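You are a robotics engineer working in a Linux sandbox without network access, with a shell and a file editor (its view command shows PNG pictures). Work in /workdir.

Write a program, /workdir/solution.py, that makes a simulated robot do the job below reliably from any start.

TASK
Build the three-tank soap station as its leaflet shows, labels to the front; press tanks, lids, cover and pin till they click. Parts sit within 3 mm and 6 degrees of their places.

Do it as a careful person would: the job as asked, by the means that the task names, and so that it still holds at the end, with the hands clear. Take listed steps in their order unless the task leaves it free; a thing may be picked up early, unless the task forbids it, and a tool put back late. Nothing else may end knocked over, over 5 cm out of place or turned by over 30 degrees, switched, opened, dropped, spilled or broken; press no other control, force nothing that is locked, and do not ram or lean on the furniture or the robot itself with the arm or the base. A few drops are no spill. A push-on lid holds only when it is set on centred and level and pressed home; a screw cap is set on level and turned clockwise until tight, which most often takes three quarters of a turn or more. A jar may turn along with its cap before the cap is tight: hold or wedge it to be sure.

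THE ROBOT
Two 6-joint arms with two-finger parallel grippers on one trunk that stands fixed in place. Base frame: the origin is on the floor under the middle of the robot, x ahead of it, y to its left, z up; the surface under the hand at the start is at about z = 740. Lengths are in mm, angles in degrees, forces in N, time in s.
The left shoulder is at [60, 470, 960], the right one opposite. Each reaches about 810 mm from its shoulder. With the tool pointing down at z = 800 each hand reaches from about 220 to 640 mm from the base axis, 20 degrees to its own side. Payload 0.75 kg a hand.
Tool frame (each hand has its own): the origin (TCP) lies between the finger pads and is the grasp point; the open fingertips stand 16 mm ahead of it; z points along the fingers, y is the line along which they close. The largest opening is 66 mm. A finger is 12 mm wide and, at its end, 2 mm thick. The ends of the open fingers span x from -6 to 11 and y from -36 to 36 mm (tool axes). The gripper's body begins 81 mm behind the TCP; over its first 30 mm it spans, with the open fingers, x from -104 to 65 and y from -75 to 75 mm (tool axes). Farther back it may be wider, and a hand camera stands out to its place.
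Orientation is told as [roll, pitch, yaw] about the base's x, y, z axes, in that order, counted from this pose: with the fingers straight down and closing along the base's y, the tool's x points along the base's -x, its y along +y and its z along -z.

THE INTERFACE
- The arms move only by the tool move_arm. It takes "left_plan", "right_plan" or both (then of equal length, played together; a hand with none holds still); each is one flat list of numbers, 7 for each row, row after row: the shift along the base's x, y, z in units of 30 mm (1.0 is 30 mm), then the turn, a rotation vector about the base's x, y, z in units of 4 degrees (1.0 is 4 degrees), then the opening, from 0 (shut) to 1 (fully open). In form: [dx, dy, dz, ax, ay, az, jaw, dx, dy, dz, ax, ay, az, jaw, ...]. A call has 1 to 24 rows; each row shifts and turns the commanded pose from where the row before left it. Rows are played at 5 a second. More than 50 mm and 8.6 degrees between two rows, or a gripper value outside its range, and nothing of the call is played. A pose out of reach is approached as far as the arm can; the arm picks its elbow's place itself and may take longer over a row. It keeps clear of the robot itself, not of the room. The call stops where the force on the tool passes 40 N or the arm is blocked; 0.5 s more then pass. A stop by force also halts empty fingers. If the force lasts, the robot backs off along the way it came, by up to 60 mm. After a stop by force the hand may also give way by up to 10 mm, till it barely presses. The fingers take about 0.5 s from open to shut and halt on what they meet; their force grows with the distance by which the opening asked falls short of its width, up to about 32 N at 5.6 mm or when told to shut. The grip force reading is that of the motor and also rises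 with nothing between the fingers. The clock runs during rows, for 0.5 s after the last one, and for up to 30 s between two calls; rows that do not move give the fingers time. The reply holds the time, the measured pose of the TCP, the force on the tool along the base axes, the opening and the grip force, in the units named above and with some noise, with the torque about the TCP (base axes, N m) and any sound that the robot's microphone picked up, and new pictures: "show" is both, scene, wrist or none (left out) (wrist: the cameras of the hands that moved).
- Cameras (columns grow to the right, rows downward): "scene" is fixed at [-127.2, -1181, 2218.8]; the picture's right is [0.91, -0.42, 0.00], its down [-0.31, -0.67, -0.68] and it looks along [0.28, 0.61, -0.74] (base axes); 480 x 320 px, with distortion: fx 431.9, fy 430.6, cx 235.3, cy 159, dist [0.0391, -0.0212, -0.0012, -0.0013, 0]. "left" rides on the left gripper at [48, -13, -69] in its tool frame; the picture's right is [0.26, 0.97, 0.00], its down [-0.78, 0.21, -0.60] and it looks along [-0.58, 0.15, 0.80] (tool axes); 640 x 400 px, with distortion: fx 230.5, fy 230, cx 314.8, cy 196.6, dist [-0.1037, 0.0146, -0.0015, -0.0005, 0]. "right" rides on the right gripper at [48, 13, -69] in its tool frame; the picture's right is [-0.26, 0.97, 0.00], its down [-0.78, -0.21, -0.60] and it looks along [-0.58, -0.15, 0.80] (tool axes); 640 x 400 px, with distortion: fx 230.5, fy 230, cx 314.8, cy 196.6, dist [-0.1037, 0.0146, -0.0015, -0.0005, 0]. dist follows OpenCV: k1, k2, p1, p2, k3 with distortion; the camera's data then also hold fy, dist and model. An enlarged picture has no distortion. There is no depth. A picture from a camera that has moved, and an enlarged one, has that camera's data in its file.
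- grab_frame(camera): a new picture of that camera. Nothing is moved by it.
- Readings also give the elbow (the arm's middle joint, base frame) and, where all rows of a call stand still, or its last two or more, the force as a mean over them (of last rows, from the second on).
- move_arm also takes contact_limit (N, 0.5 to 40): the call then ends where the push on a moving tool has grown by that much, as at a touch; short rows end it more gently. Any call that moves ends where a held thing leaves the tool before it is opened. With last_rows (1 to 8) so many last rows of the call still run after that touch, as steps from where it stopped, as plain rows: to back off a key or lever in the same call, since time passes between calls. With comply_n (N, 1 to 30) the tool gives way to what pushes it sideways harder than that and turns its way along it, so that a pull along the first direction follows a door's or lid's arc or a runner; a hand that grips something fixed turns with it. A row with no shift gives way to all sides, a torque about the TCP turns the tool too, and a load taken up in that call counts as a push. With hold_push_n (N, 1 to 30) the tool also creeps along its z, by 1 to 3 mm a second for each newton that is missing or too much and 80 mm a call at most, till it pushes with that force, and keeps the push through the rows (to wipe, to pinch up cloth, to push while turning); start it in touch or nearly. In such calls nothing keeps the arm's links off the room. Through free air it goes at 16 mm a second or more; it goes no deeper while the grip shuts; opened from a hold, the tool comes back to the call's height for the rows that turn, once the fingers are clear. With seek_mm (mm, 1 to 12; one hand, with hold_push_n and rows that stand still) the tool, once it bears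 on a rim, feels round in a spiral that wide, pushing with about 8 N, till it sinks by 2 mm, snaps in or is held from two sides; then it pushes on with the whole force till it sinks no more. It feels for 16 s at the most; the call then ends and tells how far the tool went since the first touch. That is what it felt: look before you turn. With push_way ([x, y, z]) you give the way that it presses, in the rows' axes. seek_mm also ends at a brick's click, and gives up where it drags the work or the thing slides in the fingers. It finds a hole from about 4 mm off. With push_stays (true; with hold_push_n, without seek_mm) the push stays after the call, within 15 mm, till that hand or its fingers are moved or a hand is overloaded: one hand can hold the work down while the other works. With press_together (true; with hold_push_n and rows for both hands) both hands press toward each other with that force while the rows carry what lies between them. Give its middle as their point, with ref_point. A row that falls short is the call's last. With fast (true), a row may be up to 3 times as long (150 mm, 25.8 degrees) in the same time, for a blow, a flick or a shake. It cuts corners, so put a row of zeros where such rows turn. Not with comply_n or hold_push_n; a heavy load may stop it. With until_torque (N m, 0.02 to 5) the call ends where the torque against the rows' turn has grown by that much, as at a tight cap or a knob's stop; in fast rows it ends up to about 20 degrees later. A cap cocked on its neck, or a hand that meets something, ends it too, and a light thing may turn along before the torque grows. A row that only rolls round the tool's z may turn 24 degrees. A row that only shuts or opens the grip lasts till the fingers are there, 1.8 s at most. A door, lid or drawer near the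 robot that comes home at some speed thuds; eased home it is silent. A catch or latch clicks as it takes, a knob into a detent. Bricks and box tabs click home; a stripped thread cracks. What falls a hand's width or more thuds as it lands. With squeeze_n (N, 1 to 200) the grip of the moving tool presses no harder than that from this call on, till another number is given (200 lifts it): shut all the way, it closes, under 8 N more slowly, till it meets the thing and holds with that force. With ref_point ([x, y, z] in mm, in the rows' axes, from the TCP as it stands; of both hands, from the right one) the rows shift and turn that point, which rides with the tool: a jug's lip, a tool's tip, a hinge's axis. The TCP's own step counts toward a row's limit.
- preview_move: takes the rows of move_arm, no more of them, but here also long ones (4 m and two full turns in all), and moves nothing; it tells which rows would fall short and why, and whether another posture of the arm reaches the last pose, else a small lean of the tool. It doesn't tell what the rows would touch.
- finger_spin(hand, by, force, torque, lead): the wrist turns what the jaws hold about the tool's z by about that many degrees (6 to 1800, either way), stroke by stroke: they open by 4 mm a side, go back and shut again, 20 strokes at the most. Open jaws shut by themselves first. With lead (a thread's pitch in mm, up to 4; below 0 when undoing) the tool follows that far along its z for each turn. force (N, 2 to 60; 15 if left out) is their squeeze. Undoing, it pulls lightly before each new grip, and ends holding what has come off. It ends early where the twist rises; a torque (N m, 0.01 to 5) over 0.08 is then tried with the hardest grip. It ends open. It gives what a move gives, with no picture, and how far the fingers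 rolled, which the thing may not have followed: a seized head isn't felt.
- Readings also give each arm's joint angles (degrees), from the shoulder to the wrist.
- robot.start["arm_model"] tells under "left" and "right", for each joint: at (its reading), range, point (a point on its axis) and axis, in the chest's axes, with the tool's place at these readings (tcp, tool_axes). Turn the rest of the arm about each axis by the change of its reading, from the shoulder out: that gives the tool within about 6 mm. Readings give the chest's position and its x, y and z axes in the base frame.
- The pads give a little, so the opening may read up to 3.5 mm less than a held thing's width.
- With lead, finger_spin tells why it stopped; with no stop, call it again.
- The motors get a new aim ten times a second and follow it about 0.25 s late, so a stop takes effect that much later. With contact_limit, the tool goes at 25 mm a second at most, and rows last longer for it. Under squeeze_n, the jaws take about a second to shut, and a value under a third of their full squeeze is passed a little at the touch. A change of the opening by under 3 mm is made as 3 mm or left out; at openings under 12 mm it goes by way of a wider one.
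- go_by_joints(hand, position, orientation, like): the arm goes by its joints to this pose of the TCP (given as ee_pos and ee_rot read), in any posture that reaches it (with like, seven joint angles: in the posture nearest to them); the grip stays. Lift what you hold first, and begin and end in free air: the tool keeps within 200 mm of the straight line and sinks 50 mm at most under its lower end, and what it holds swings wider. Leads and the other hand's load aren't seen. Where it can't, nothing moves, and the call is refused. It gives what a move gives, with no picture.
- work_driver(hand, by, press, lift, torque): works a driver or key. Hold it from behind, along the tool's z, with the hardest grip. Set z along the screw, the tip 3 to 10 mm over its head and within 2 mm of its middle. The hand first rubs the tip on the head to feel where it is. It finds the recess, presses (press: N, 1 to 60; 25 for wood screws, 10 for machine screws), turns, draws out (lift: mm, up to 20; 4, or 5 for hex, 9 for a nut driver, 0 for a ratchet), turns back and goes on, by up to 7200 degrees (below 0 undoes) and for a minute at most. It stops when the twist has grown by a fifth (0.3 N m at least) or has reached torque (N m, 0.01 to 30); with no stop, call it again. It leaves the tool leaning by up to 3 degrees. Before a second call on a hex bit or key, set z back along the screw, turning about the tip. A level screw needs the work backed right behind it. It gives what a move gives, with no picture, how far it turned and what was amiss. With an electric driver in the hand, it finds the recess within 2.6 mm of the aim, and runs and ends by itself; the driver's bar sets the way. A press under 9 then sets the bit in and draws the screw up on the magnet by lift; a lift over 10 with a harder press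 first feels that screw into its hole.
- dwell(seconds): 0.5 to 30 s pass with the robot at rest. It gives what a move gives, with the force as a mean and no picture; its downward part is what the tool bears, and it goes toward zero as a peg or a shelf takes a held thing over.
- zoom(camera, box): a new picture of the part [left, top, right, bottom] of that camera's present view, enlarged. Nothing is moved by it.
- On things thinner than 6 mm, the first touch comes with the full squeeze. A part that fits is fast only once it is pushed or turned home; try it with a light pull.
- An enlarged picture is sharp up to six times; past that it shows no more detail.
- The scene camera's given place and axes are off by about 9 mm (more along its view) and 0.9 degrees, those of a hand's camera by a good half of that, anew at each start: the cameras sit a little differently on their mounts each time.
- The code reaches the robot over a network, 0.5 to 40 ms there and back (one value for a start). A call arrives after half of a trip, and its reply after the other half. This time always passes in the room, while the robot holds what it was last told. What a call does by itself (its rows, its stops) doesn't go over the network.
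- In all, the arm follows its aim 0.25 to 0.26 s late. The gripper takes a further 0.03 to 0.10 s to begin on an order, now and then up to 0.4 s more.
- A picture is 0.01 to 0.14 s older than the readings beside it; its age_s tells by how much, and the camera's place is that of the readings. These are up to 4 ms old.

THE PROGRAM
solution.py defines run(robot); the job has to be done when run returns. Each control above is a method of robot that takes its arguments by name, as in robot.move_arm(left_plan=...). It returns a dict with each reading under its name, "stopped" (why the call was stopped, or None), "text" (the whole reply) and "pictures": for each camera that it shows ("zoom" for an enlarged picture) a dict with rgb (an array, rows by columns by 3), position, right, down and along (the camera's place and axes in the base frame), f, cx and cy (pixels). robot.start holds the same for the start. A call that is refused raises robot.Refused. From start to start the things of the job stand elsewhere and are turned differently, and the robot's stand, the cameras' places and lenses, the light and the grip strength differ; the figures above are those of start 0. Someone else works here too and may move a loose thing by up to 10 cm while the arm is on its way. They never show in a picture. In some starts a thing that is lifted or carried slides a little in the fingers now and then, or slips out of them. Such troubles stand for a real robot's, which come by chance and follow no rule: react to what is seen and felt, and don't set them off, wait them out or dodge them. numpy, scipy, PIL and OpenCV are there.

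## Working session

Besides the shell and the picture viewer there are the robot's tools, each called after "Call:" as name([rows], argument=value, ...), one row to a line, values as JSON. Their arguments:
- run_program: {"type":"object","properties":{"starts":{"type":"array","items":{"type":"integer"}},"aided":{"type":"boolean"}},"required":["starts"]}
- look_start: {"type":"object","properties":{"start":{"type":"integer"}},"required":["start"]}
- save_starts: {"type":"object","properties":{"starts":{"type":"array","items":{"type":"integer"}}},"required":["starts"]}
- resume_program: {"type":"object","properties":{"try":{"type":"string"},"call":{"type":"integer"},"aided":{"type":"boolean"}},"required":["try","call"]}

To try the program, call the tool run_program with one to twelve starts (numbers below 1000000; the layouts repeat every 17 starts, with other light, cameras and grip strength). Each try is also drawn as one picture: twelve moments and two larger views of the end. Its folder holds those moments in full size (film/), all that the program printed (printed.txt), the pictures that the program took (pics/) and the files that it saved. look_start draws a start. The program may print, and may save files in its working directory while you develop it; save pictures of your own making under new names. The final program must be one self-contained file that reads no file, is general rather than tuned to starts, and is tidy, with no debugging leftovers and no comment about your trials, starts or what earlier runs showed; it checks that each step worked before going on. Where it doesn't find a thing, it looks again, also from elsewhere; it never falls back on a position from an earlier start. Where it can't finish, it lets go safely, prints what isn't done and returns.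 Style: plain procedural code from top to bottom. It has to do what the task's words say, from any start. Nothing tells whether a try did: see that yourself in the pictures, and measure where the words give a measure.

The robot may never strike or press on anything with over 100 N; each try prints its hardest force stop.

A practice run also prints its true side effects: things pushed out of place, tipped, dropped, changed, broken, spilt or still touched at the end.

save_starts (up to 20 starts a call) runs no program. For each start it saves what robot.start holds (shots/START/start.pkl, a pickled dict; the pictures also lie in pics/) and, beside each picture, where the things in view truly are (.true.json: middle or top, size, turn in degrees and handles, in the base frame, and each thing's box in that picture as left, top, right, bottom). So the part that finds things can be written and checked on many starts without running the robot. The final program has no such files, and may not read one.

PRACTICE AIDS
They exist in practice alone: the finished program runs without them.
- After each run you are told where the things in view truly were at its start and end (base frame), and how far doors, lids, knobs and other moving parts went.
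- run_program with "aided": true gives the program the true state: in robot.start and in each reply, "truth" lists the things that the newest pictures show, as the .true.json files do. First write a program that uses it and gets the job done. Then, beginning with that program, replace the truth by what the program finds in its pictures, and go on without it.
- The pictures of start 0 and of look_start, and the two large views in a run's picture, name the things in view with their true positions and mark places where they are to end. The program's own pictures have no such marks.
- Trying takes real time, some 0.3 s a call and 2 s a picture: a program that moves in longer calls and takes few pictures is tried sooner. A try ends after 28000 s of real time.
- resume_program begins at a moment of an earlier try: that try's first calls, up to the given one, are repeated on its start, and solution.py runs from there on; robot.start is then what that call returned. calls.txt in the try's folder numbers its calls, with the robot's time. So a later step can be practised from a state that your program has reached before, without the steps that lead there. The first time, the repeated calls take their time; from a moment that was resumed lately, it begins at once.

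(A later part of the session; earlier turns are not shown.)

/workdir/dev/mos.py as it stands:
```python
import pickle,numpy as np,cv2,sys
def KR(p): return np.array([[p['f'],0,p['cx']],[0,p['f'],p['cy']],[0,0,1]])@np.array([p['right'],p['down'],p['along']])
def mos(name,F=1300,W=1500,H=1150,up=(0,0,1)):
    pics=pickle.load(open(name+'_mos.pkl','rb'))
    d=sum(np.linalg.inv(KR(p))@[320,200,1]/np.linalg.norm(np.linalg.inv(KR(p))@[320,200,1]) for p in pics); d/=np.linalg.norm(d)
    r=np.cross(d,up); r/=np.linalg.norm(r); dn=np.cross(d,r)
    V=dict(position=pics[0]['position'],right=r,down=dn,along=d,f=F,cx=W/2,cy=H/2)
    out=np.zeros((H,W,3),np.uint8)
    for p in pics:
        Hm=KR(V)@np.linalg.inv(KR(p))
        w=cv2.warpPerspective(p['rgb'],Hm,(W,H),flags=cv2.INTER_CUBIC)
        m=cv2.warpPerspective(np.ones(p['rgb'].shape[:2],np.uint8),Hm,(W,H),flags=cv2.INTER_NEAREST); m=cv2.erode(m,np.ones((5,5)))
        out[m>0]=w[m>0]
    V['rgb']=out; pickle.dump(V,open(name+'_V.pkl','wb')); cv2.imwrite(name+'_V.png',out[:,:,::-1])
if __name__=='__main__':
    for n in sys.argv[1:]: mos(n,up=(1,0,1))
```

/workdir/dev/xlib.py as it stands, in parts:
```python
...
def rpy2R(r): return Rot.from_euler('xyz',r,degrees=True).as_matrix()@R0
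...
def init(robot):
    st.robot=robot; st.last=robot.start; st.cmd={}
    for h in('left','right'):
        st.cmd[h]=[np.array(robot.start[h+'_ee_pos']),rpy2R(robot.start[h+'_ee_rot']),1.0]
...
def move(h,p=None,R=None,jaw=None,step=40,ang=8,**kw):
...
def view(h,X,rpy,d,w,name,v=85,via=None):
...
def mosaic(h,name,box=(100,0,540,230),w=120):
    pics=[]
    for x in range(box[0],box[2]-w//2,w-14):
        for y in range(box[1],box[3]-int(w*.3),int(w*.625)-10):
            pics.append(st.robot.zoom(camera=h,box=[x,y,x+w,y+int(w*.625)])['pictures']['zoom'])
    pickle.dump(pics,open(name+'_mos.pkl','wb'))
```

View /workdir/runs/006_start2/s1_V.png

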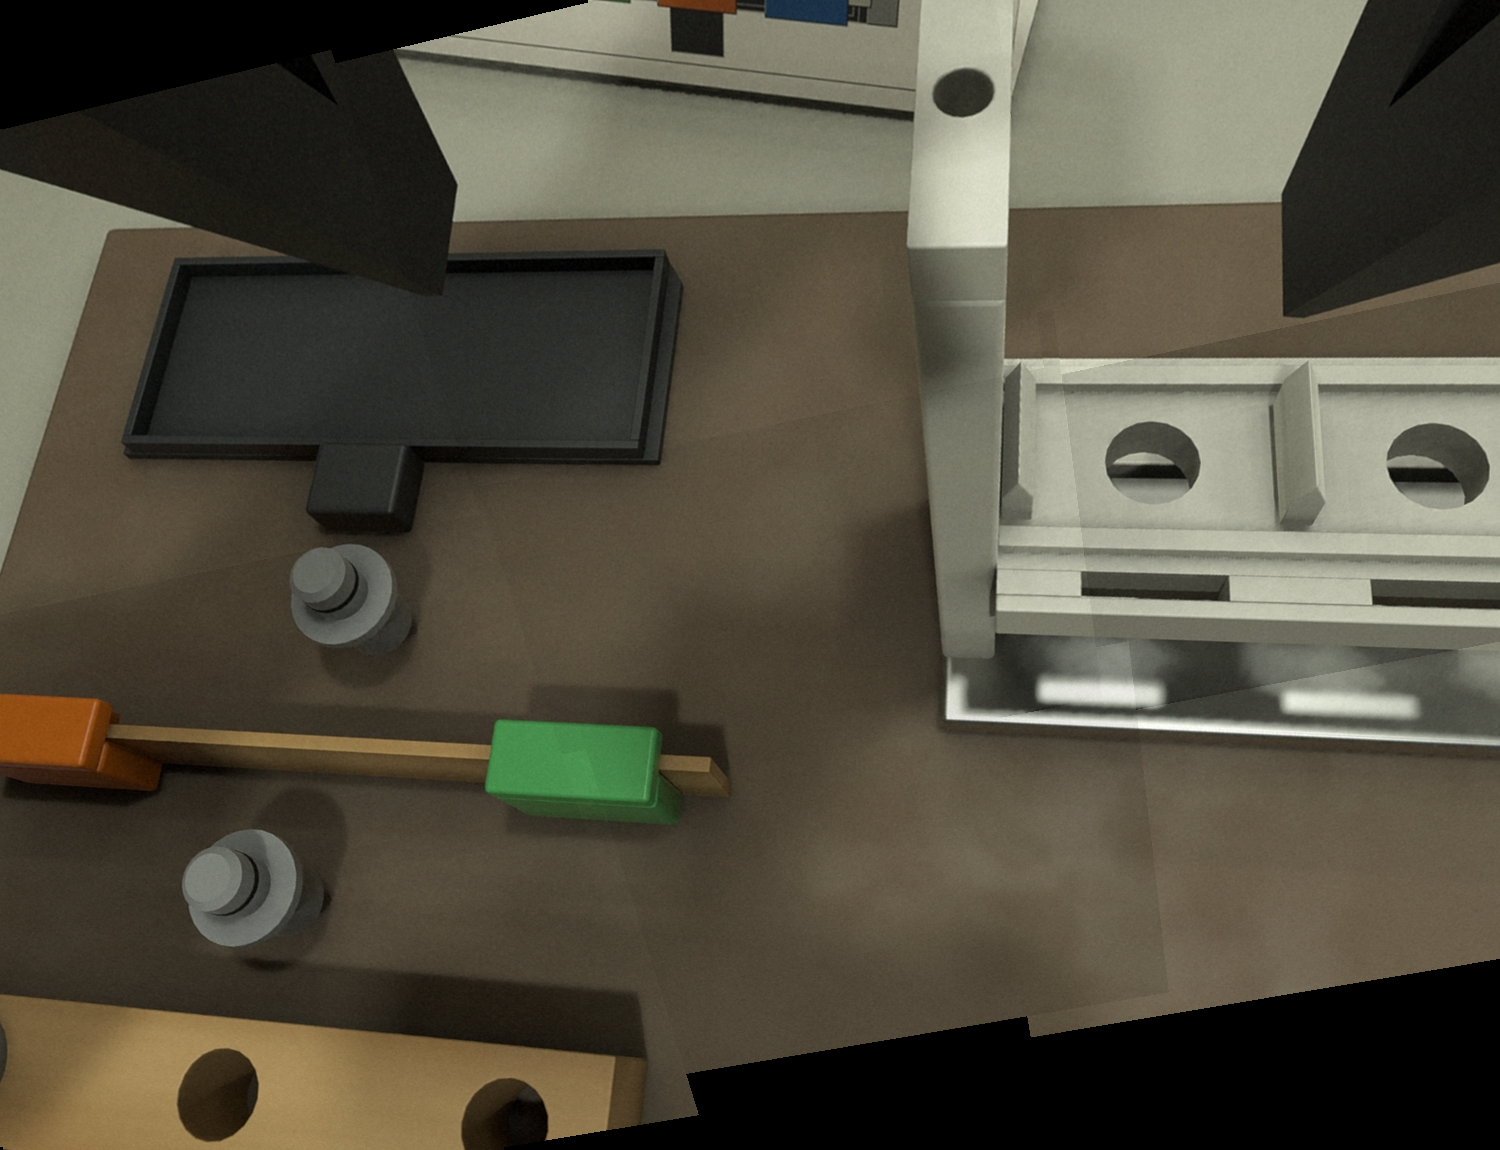

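View /workdir/runs/006_start2/s3_V.png

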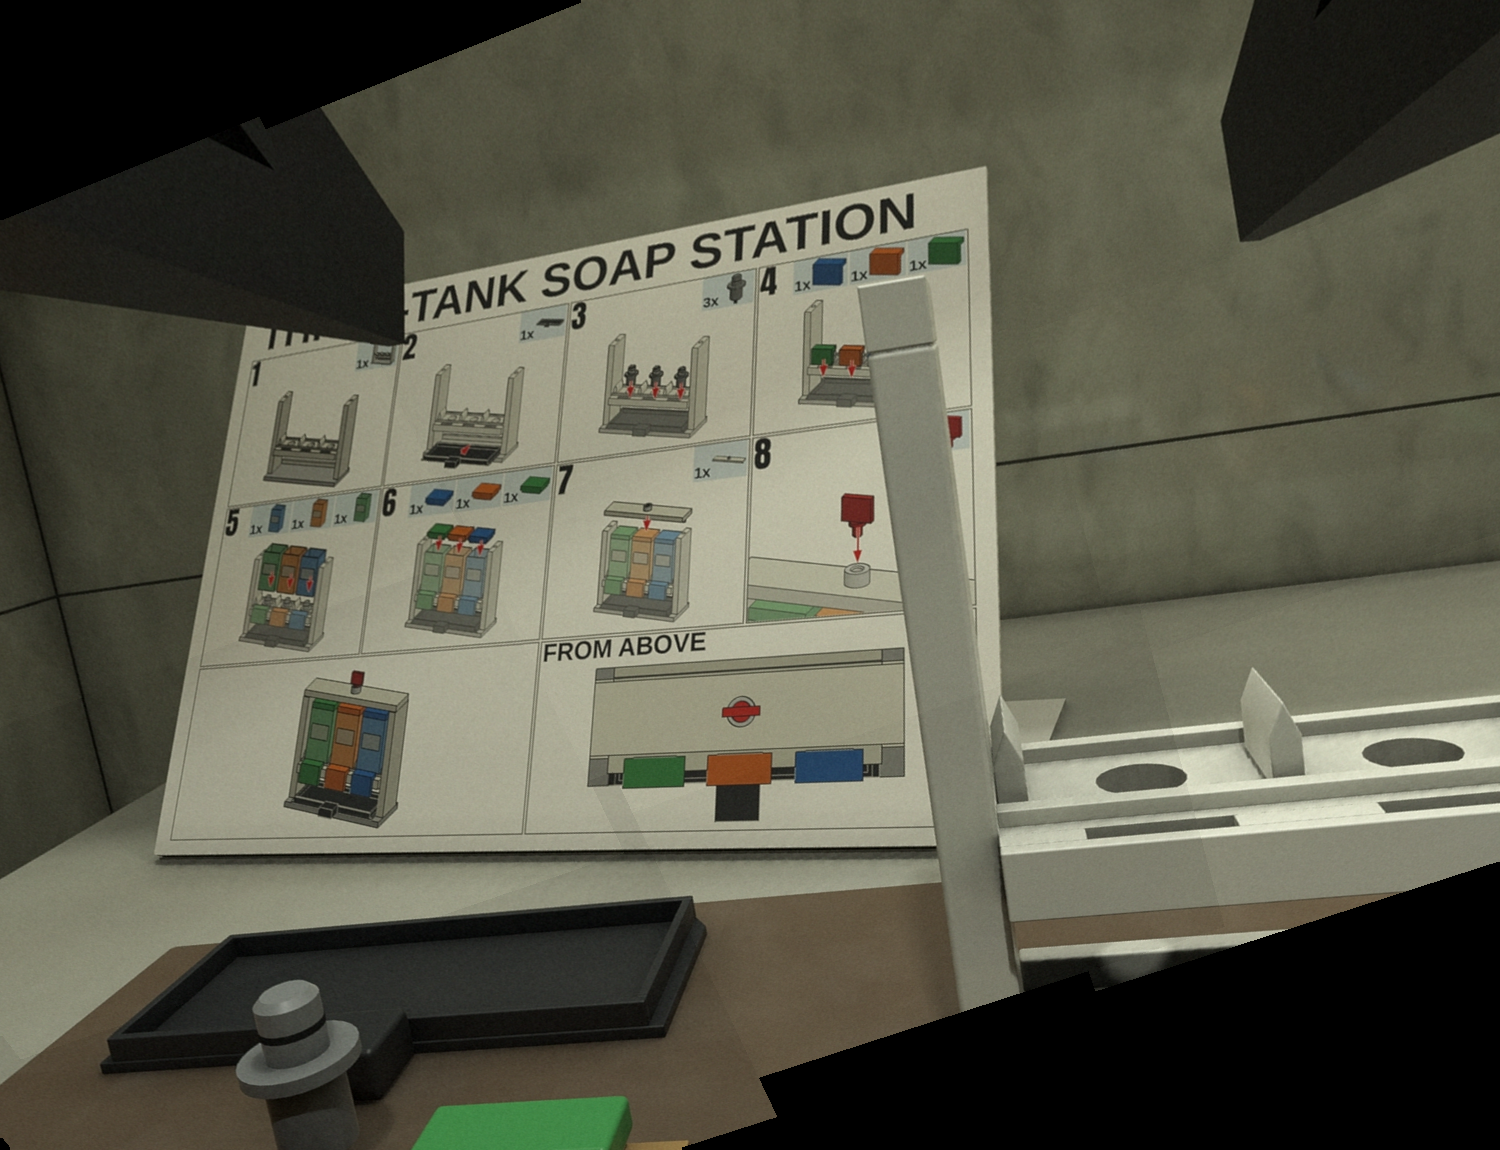

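```bash
cd /workdir; cat >> dev/xlib.py <<'E'
SH={'left':np.array([60,470,960.]),'right':np.array([60,-470,960.])}
def reach(h,p,R): return np.linalg.norm(np.array(p)-R[:,2]*199.7-SH[h])
def viewpose(h,X,rpy,d,v=85):
    c,Rc=np.array([48,13 if h=='right' else -13,-69.]),None
    s=1 if h=='right' else -1
    Rc=np.array([[-.26*s,.97,0],[-.78,-.21*s,-.6],[-.58,-.15*s,.8]]).T
    R=rpy2R(rpy); ray=np.array([0,(v-196)/220.,1]); ray/=np.linalg.norm(ray)
    t=np.array(X)-R@(Rc@ray*d+c); return t,R
E
cat > /tmp/t.py <<'E'
import sys; sys.path.insert(0,'dev')
from xlib import *
X=[445,-100,840]
for rpy,d in [([0,-15,0],290),([0,-15,30],290),([0,10,0],260),([10,10,0],260),([0,-45,0],240),([0,-15,70],290),([0,-45,20],240),([0,-60,0],200),([20,25,0],270),([30,10,130],270)]:
    t,R=viewpose('right',X,rpy,d,100); print(rpy,t.round(),reach('right',t,R).round())
E
python3 /tmp/t.py
```

```text
[0, -15, 0] [ 375.  -97. 1042.] 532.0
[0, -15, 30] [ 383. -133. 1042.] 500.0
[0, 10, 0] [ 468.  -99. 1023.] 633.0
[10, 10, 0] [ 468. -131. 1020.] 593.0
[0, -45, 0] [ 325. -100.  953.] 413.0
[0, -15, 70] [ 419. -165. 1042.] 507.0
[0, -45, 20] [ 333. -141.  953.] 341.0
[0, -60, 0] [ 338. -102.  906.] 385.0
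[20, 25, 0] [ 512. -165. 1010.] 622.0
[30, 10, 130] [ 507.  -25. 1008.] 765.0
```

```bash
cd /workdir; cat dev/xlib.py > solution.py; cat >> solution.py <<'E'
import time
def run(robot):
    init(robot); t0=time.time()
    move('left',[330,420,1050])
    X=[445,-100,840]
    B=(150,0,500,230)
    view('right',X,[0,-15,0],290,[],'s1',v=100,via=1030); mosaic('right','s1',B)
    view('right',X,[10,10,0],260,[],'s2',v=100,via=1030); mosaic('right','s2',B)
    view('right',X,[0,-15,70],290,[],'s3',v=100,via=1030); mosaic('right','s3',B)
    view('right',X,[0,-50,20],250,[],'s4',v=100,via=1030); mosaic('right','s4',B)
    view('right',[445,-100,800],[0,-60,0],210,[],'s5',v=100); mosaic('right','s5',B)
    print(time.time()-t0)
    move('right',[300,-150,1000],rpy2R([0,-30,0]))
    view('right',[521,-267,773],[0,0,0],170,[130],'tank1',via=1030)
    view('right',[521,-267,773],[0,-20,-60],170,[130],'tank2')
    view('right',[540,-380,800],[0,-20,0],200,[160],'tank3',via=1000)
    view('right',[540,-380,830],[0,25,0],150,[130],'tank4')
    view('right',[524,-506,773],[0,-15,-70],170,[130],'tank5',via=950)
    view('right',[524,-506,773],[0,-15,-20],170,[130],'tank6')
    view('right',[425,-380,760],[0,-35,0],150,[110],'lid1',via=950)
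    view('right',[315,-380,772],[0,0,0],250,[250],'cov1',via=950)
    view('right',[315,-380,772],[0,-40,70],220,[200,([315,-480,760],110)],'cov2',via=950)
    view('right',[299,20,756],[0,-10,30],130,[110],'pin1',via=950)
    view('right',[299,20,756],[0,-20,110],130,[110],'pin2')
    move('right',[300,-300,1000],rpy2R([0,0,0]))
    view('left',[409,370,750],[0,-10,0],130,[110],'pl1',via=950)
    view('left',[409,370,750],[0,-30,-70],130,[110],'pl2')
    view('left',[436,213,768],[0,-20,-80],140,[110],'pl3',via=950)
    view('left',[436,213,768],[0,-10,-150],140,[110],'pl4')
    view('left',[509,190,758],[0,-10,0],220,[230],'pan1',via=950)
    view('left',[509,190,758],[0,-30,-70],200,[200],'pan2')
    view('left',[295,180,778],[0,-10,0],240,[250],'rack1',via=950)
    print(time.time()-t0)
E
```

```text
(no output)
```

Call:
run_program(starts=[11])

```text
start 11: the program ran to its end; ended at 112 s after 166 calls; force stops 0; side effects: none; picture: runs/007_start11/film.png
truly, at the start (base frame, mm): drip pan middle [509.0, 190.0, 758.0], turned -90.0 degrees; pump unit middle [295.0, 255.0, 778.0], turned -90.0 degrees; green push plate middle [457.0, 55.0, 768.0], turned -79.0 degrees; pump unit middle [295.0, 180.0, 778.0], turned -90.0 degrees; orange push plate middle [436.0, 213.0, 768.0], turned -84.0 degrees; pump unit middle [295.0, 105.0, 778.0], turned -90.0 degrees; blue push plate middle [409.0, 370.0, 750.0], turned 18.0 degrees; soap tank middle [524.0, -506.0, 773.0], turned -139.0 degrees; soap lid middle [425.0, -380.0, 758.0], turned -90.0 degrees; lotion tank middle [521.0, -267.0, 773.0], turned -117.0 degrees; lotion lid middle [445.0, -486.0, 758.0], turned 74.0 degrees; gel tank middle [540.0, -380.0, 799.0], turned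 -90.0 degrees; gel lid middle [358.0, -178.0, 758.0], turned 179.0 degrees; top cover middle [315.0, -380.0, 772.0], turned -90.0 degrees; lock pin middle [299.0, 20.0, 756.0], turned 117.0 degrees; tank stand middle [445.0, -100.0, 850.0], turned -90.0 degrees
truly, at the end (base frame, mm): drip pan middle [509.0, 190.0, 758.0], turned -90.0 degrees; pump unit middle [295.0, 255.0, 778.0], turned -90.0 degrees; green push plate middle [457.0, 55.0, 768.0], turned -79.0 degrees; pump unit middle [295.0, 180.0, 778.0], turned -90.0 degrees; orange push plate middle [436.0, 213.0, 768.0], turned -84.0 degrees; pump unit middle [295.0, 105.0, 778.0], turned -90.0 degrees; blue push plate middle [409.0, 370.0, 750.0], turned 18.0 degrees; soap tank middle [524.0, -506.0, 773.0], turned -139.0 degrees; soap lid middle [425.0, -380.0, 758.0], turned -90.0 degrees; lotion tank middle [521.0, -267.0, 773.0], turned -116.0 degrees; lotion lid middle [445.0, -486.0, 758.0], turned 74.0 degrees; gel tank middle [540.0, -380.0, 799.0], turned -90.0 degrees; gel lid middle [358.0, -178.0, 758.0], turned 179.0 degrees; top cover middle [315.0, -380.0, 772.0], turned -90.0 degrees; lock pin middle [298.0, 19.0, 756.0], turned 99.0 degrees; tank stand middle [449.0, -93.0, 850.0], turned -87.0 degrees
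s1 [ 375.  -97. 1041.]
s2 [ 467. -130. 1020.]
s3 [ 418. -165. 1041.]
s4 [ 315. -146.  946.]
s5 [ 329. -101.  869.]
29.35789704322815
tank1 [ 540. -273.  871.]
tank2 [ 508. -257.  871.]
tank3 [ 510. -385.  924.]
tank4 [ 593. -387.  891.]
tank5 [ 516. -502.  872.]
tank6 [ 516. -509.  872.]
lid1 [ 399. -387.  837.]
cov1 [ 321. -383.  949.]
cov2 [ 289. -462.  892.]
pin1 [316.  21. 818.]
pin2 [305.  27. 820.]
pl1 [424. 377. 812.]
pl2 [413. 379. 814.]
pl3 [442. 215. 841.]
pl4 [429. 202. 840.]
pan1 [494. 193. 905.]
pan2 [495. 240. 876.]
rack1 [273. 182. 944.]
100.53243637084961
```

```bash
cd /workdir; d=$(ls -d runs/* | tail -1); echo $d; cat $d/printed.txt | tr '\n' ' '; python3 dev/mos.py $d/s1 $d/s2 $d/s3 $d/s4 $d/s5
```

```text
runs/007_start11
s1 [ 375.  -97. 1041.] s2 [ 467. -130. 1020.] s3 [ 418. -165. 1041.] s4 [ 315. -146.  946.] s5 [ 329. -101.  869.] 29.35789704322815 tank1 [ 540. -273.  871.] tank2 [ 508. -257.  871.] tank3 [ 510. -385.  924.] tank4 [ 593. -387.  891.] tank5 [ 516. -502.  872.] tank6 [ 516. -509.  872.] lid1 [ 399. -387.  837.] cov1 [ 321. -383.  949.] cov2 [ 289. -462.  892.] pin1 [316.  21. 818.] pin2 [305.  27. 820.] pl1 [424. 377. 812.] pl2 [413. 379. 814.] pl3 [442. 215. 841.] pl4 [429. 202. 840.] pan1 [494. 193. 905.] pan2 [495. 240. 876.] rack1 [273. 182. 944.] 100.53243637084961 
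```

View /workdir/runs/007_start11/s2_V.png

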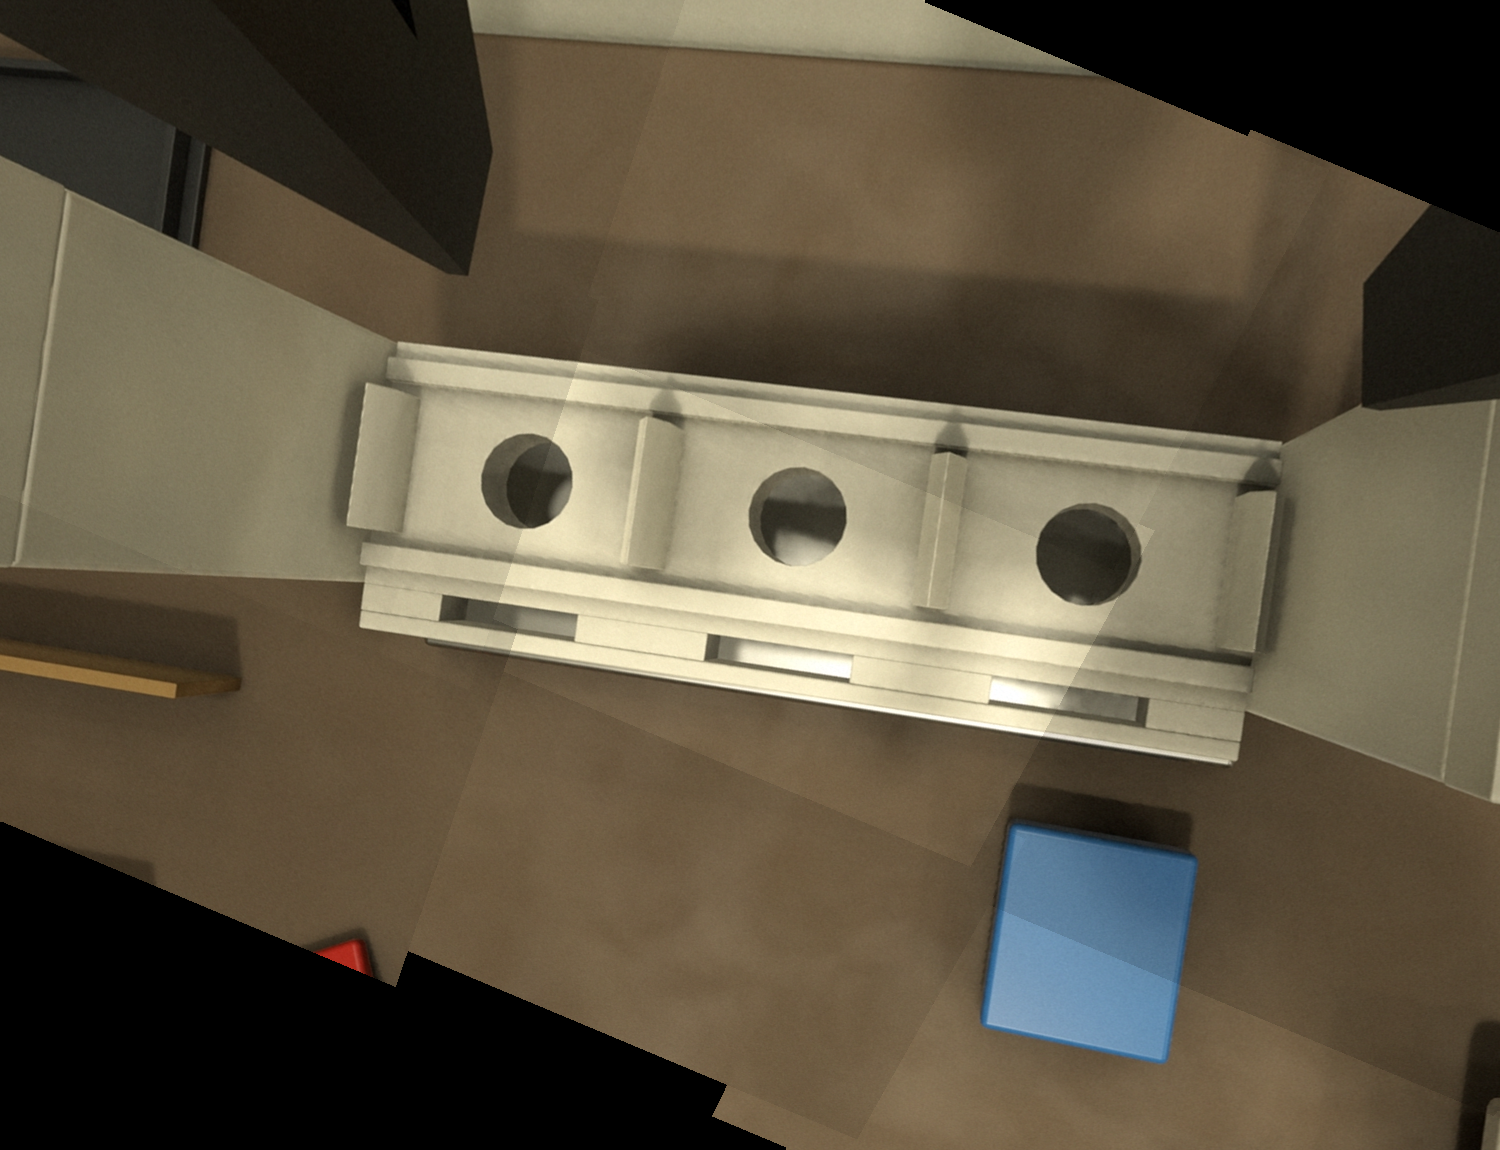

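View /workdir/runs/007_start11/s4_V.png

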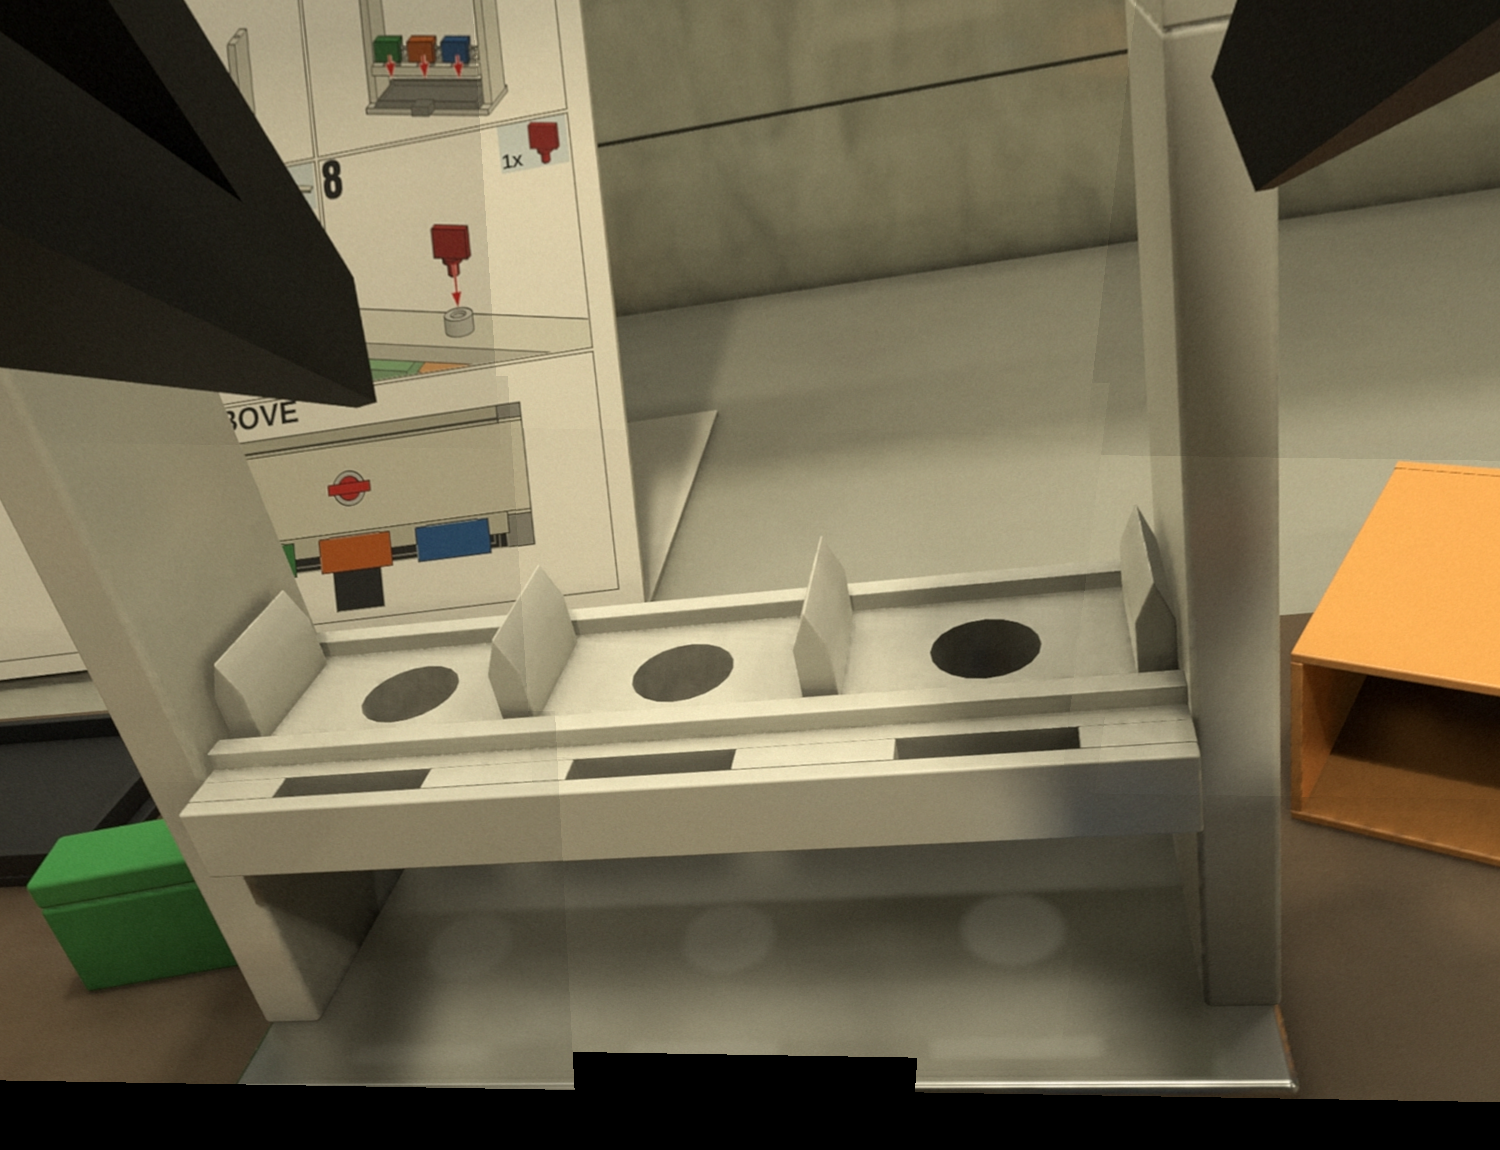

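View /workdir/runs/007_start11/s5_V.png

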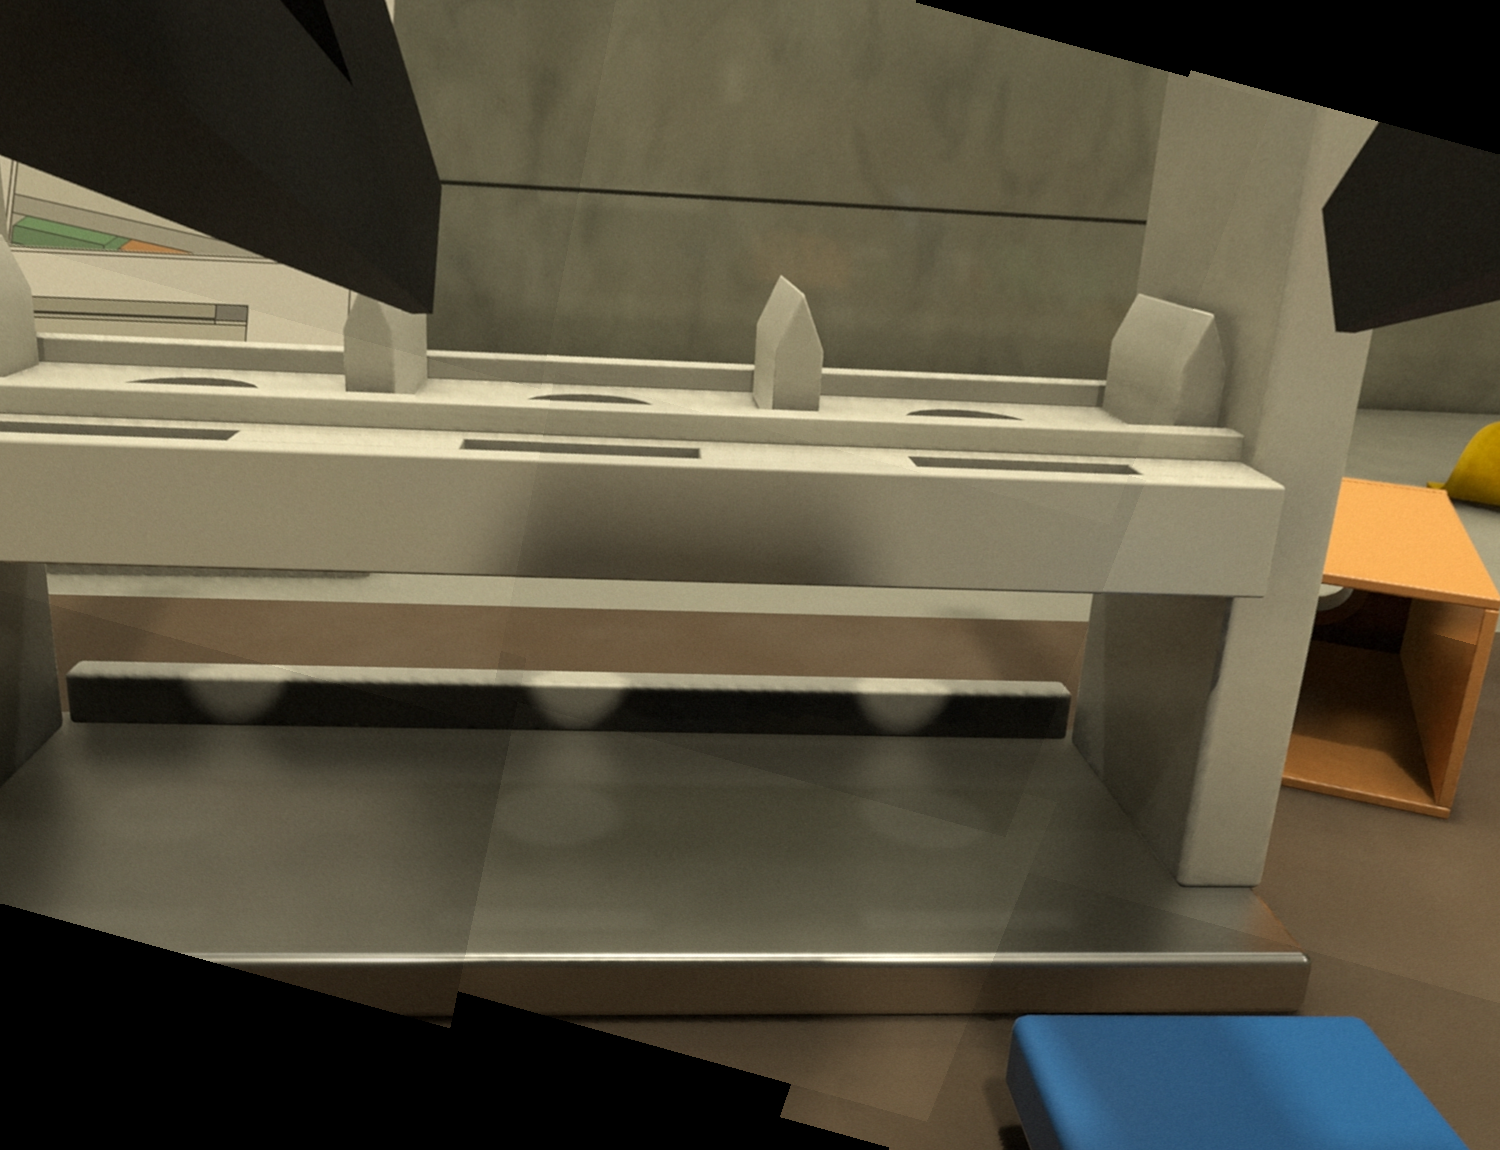

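View /workdir/runs/007_start11/s3_V.png

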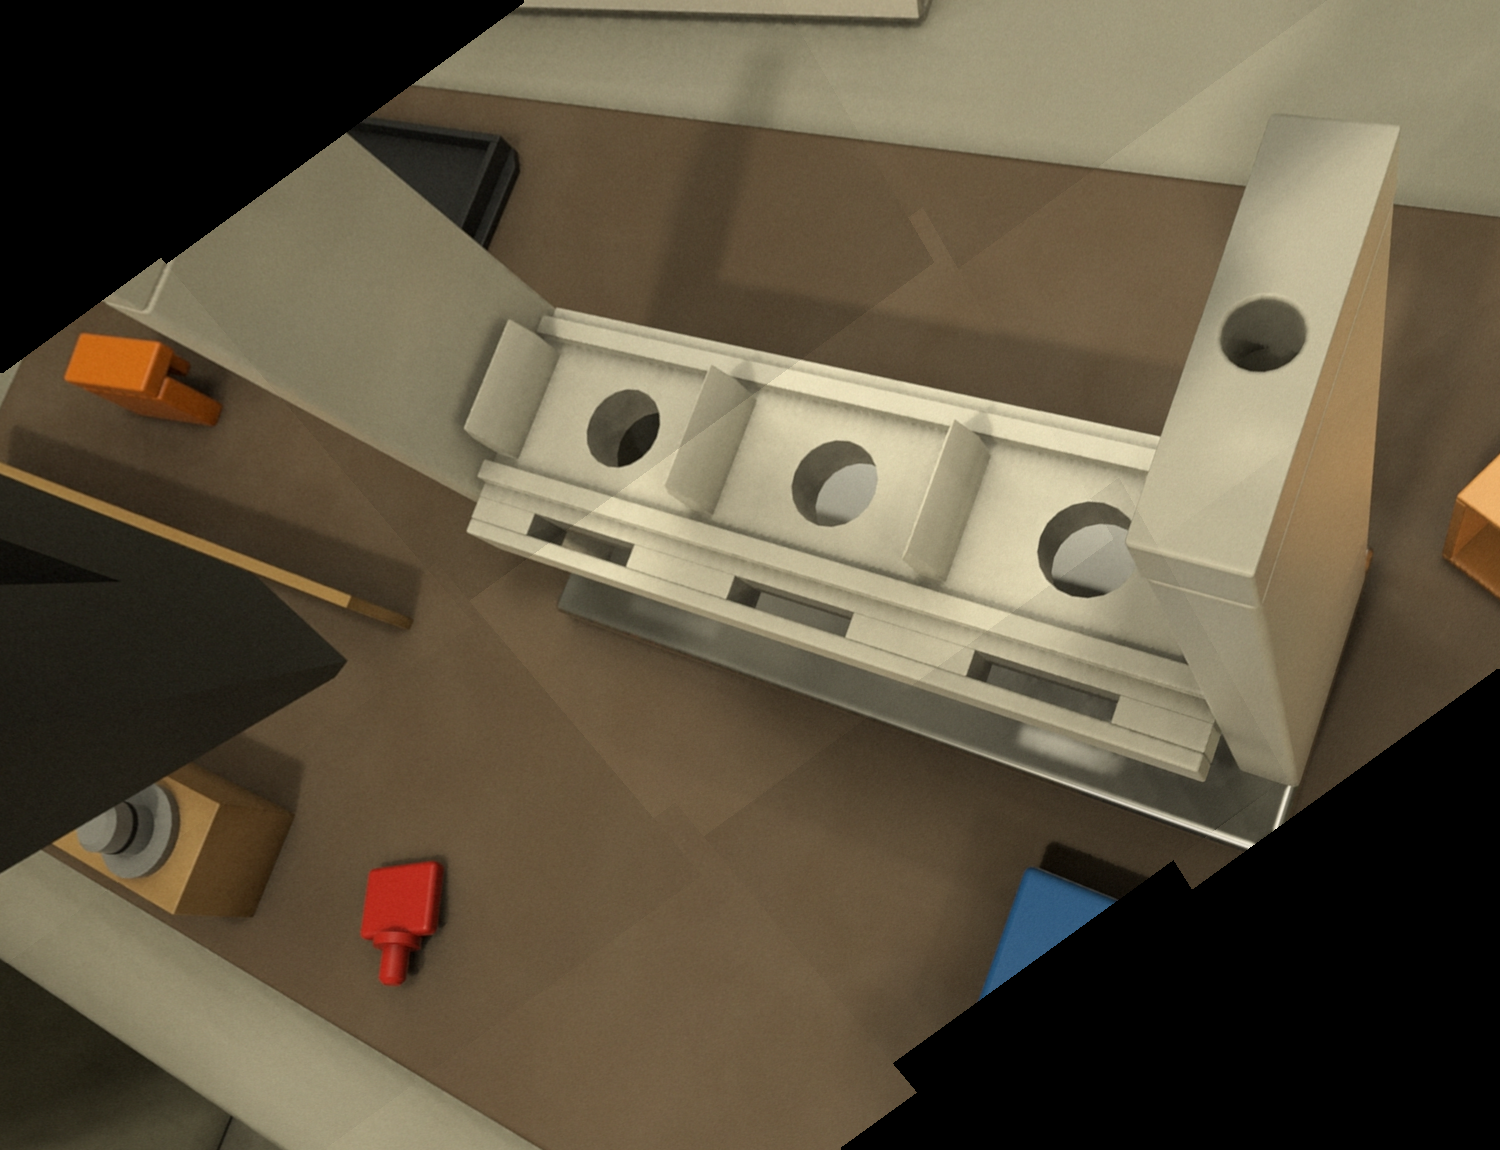

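```bash
cd /workdir; cat > dev/mont.py <<'E'
import sys,cv2,numpy as np
def mont(files,out,cols=3,w=640,h=400):
    ims=[]
    for f in files:
        im=cv2.imread(f) if isinstance(f,str) else f
        s=min(w/im.shape[1],h/im.shape[0]); 
        if abs(s-1)>.01: im=cv2.resize(im,None,fx=s,fy=s,interpolation=cv2.INTER_AREA)
        c=np.zeros((h,w,3),np.uint8); c[:im.shape[0],:im.shape[1]]=im[:h,:w]
        if isinstance(f,str): cv2.putText(c,f.split('/')[-1][:-4],(3,14),0,.5,(255,255,0),1)
        ims.append(c)
    while len(ims)%cols: ims.append(np.zeros((h,w,3),np.uint8))
    cv2.imwrite(out,np.vstack([np.hstack(ims[i:i+cols]) for i in range(0,len(ims),cols)]))
if __name__=='__main__':
    cols,w=int(sys.argv[1]),int(sys.argv[2])
    mont(sys.argv[3:],'/workdir/dev/m.png',cols,w,int(w*.625))
E
d=runs/007_start11; python3 dev/mont.py 3 640 $d/tank?_0.png $d/lid1_0.png $d/cov1_0.png $d/cov2_0.png; cp dev/m.png dev/m1.png; python3 dev/mont.py 3 640 $d/pin?_0.png $d/pl?_0.png $d/pan?_0.png $d/rack1_0.png
```

```text
(no output)
```

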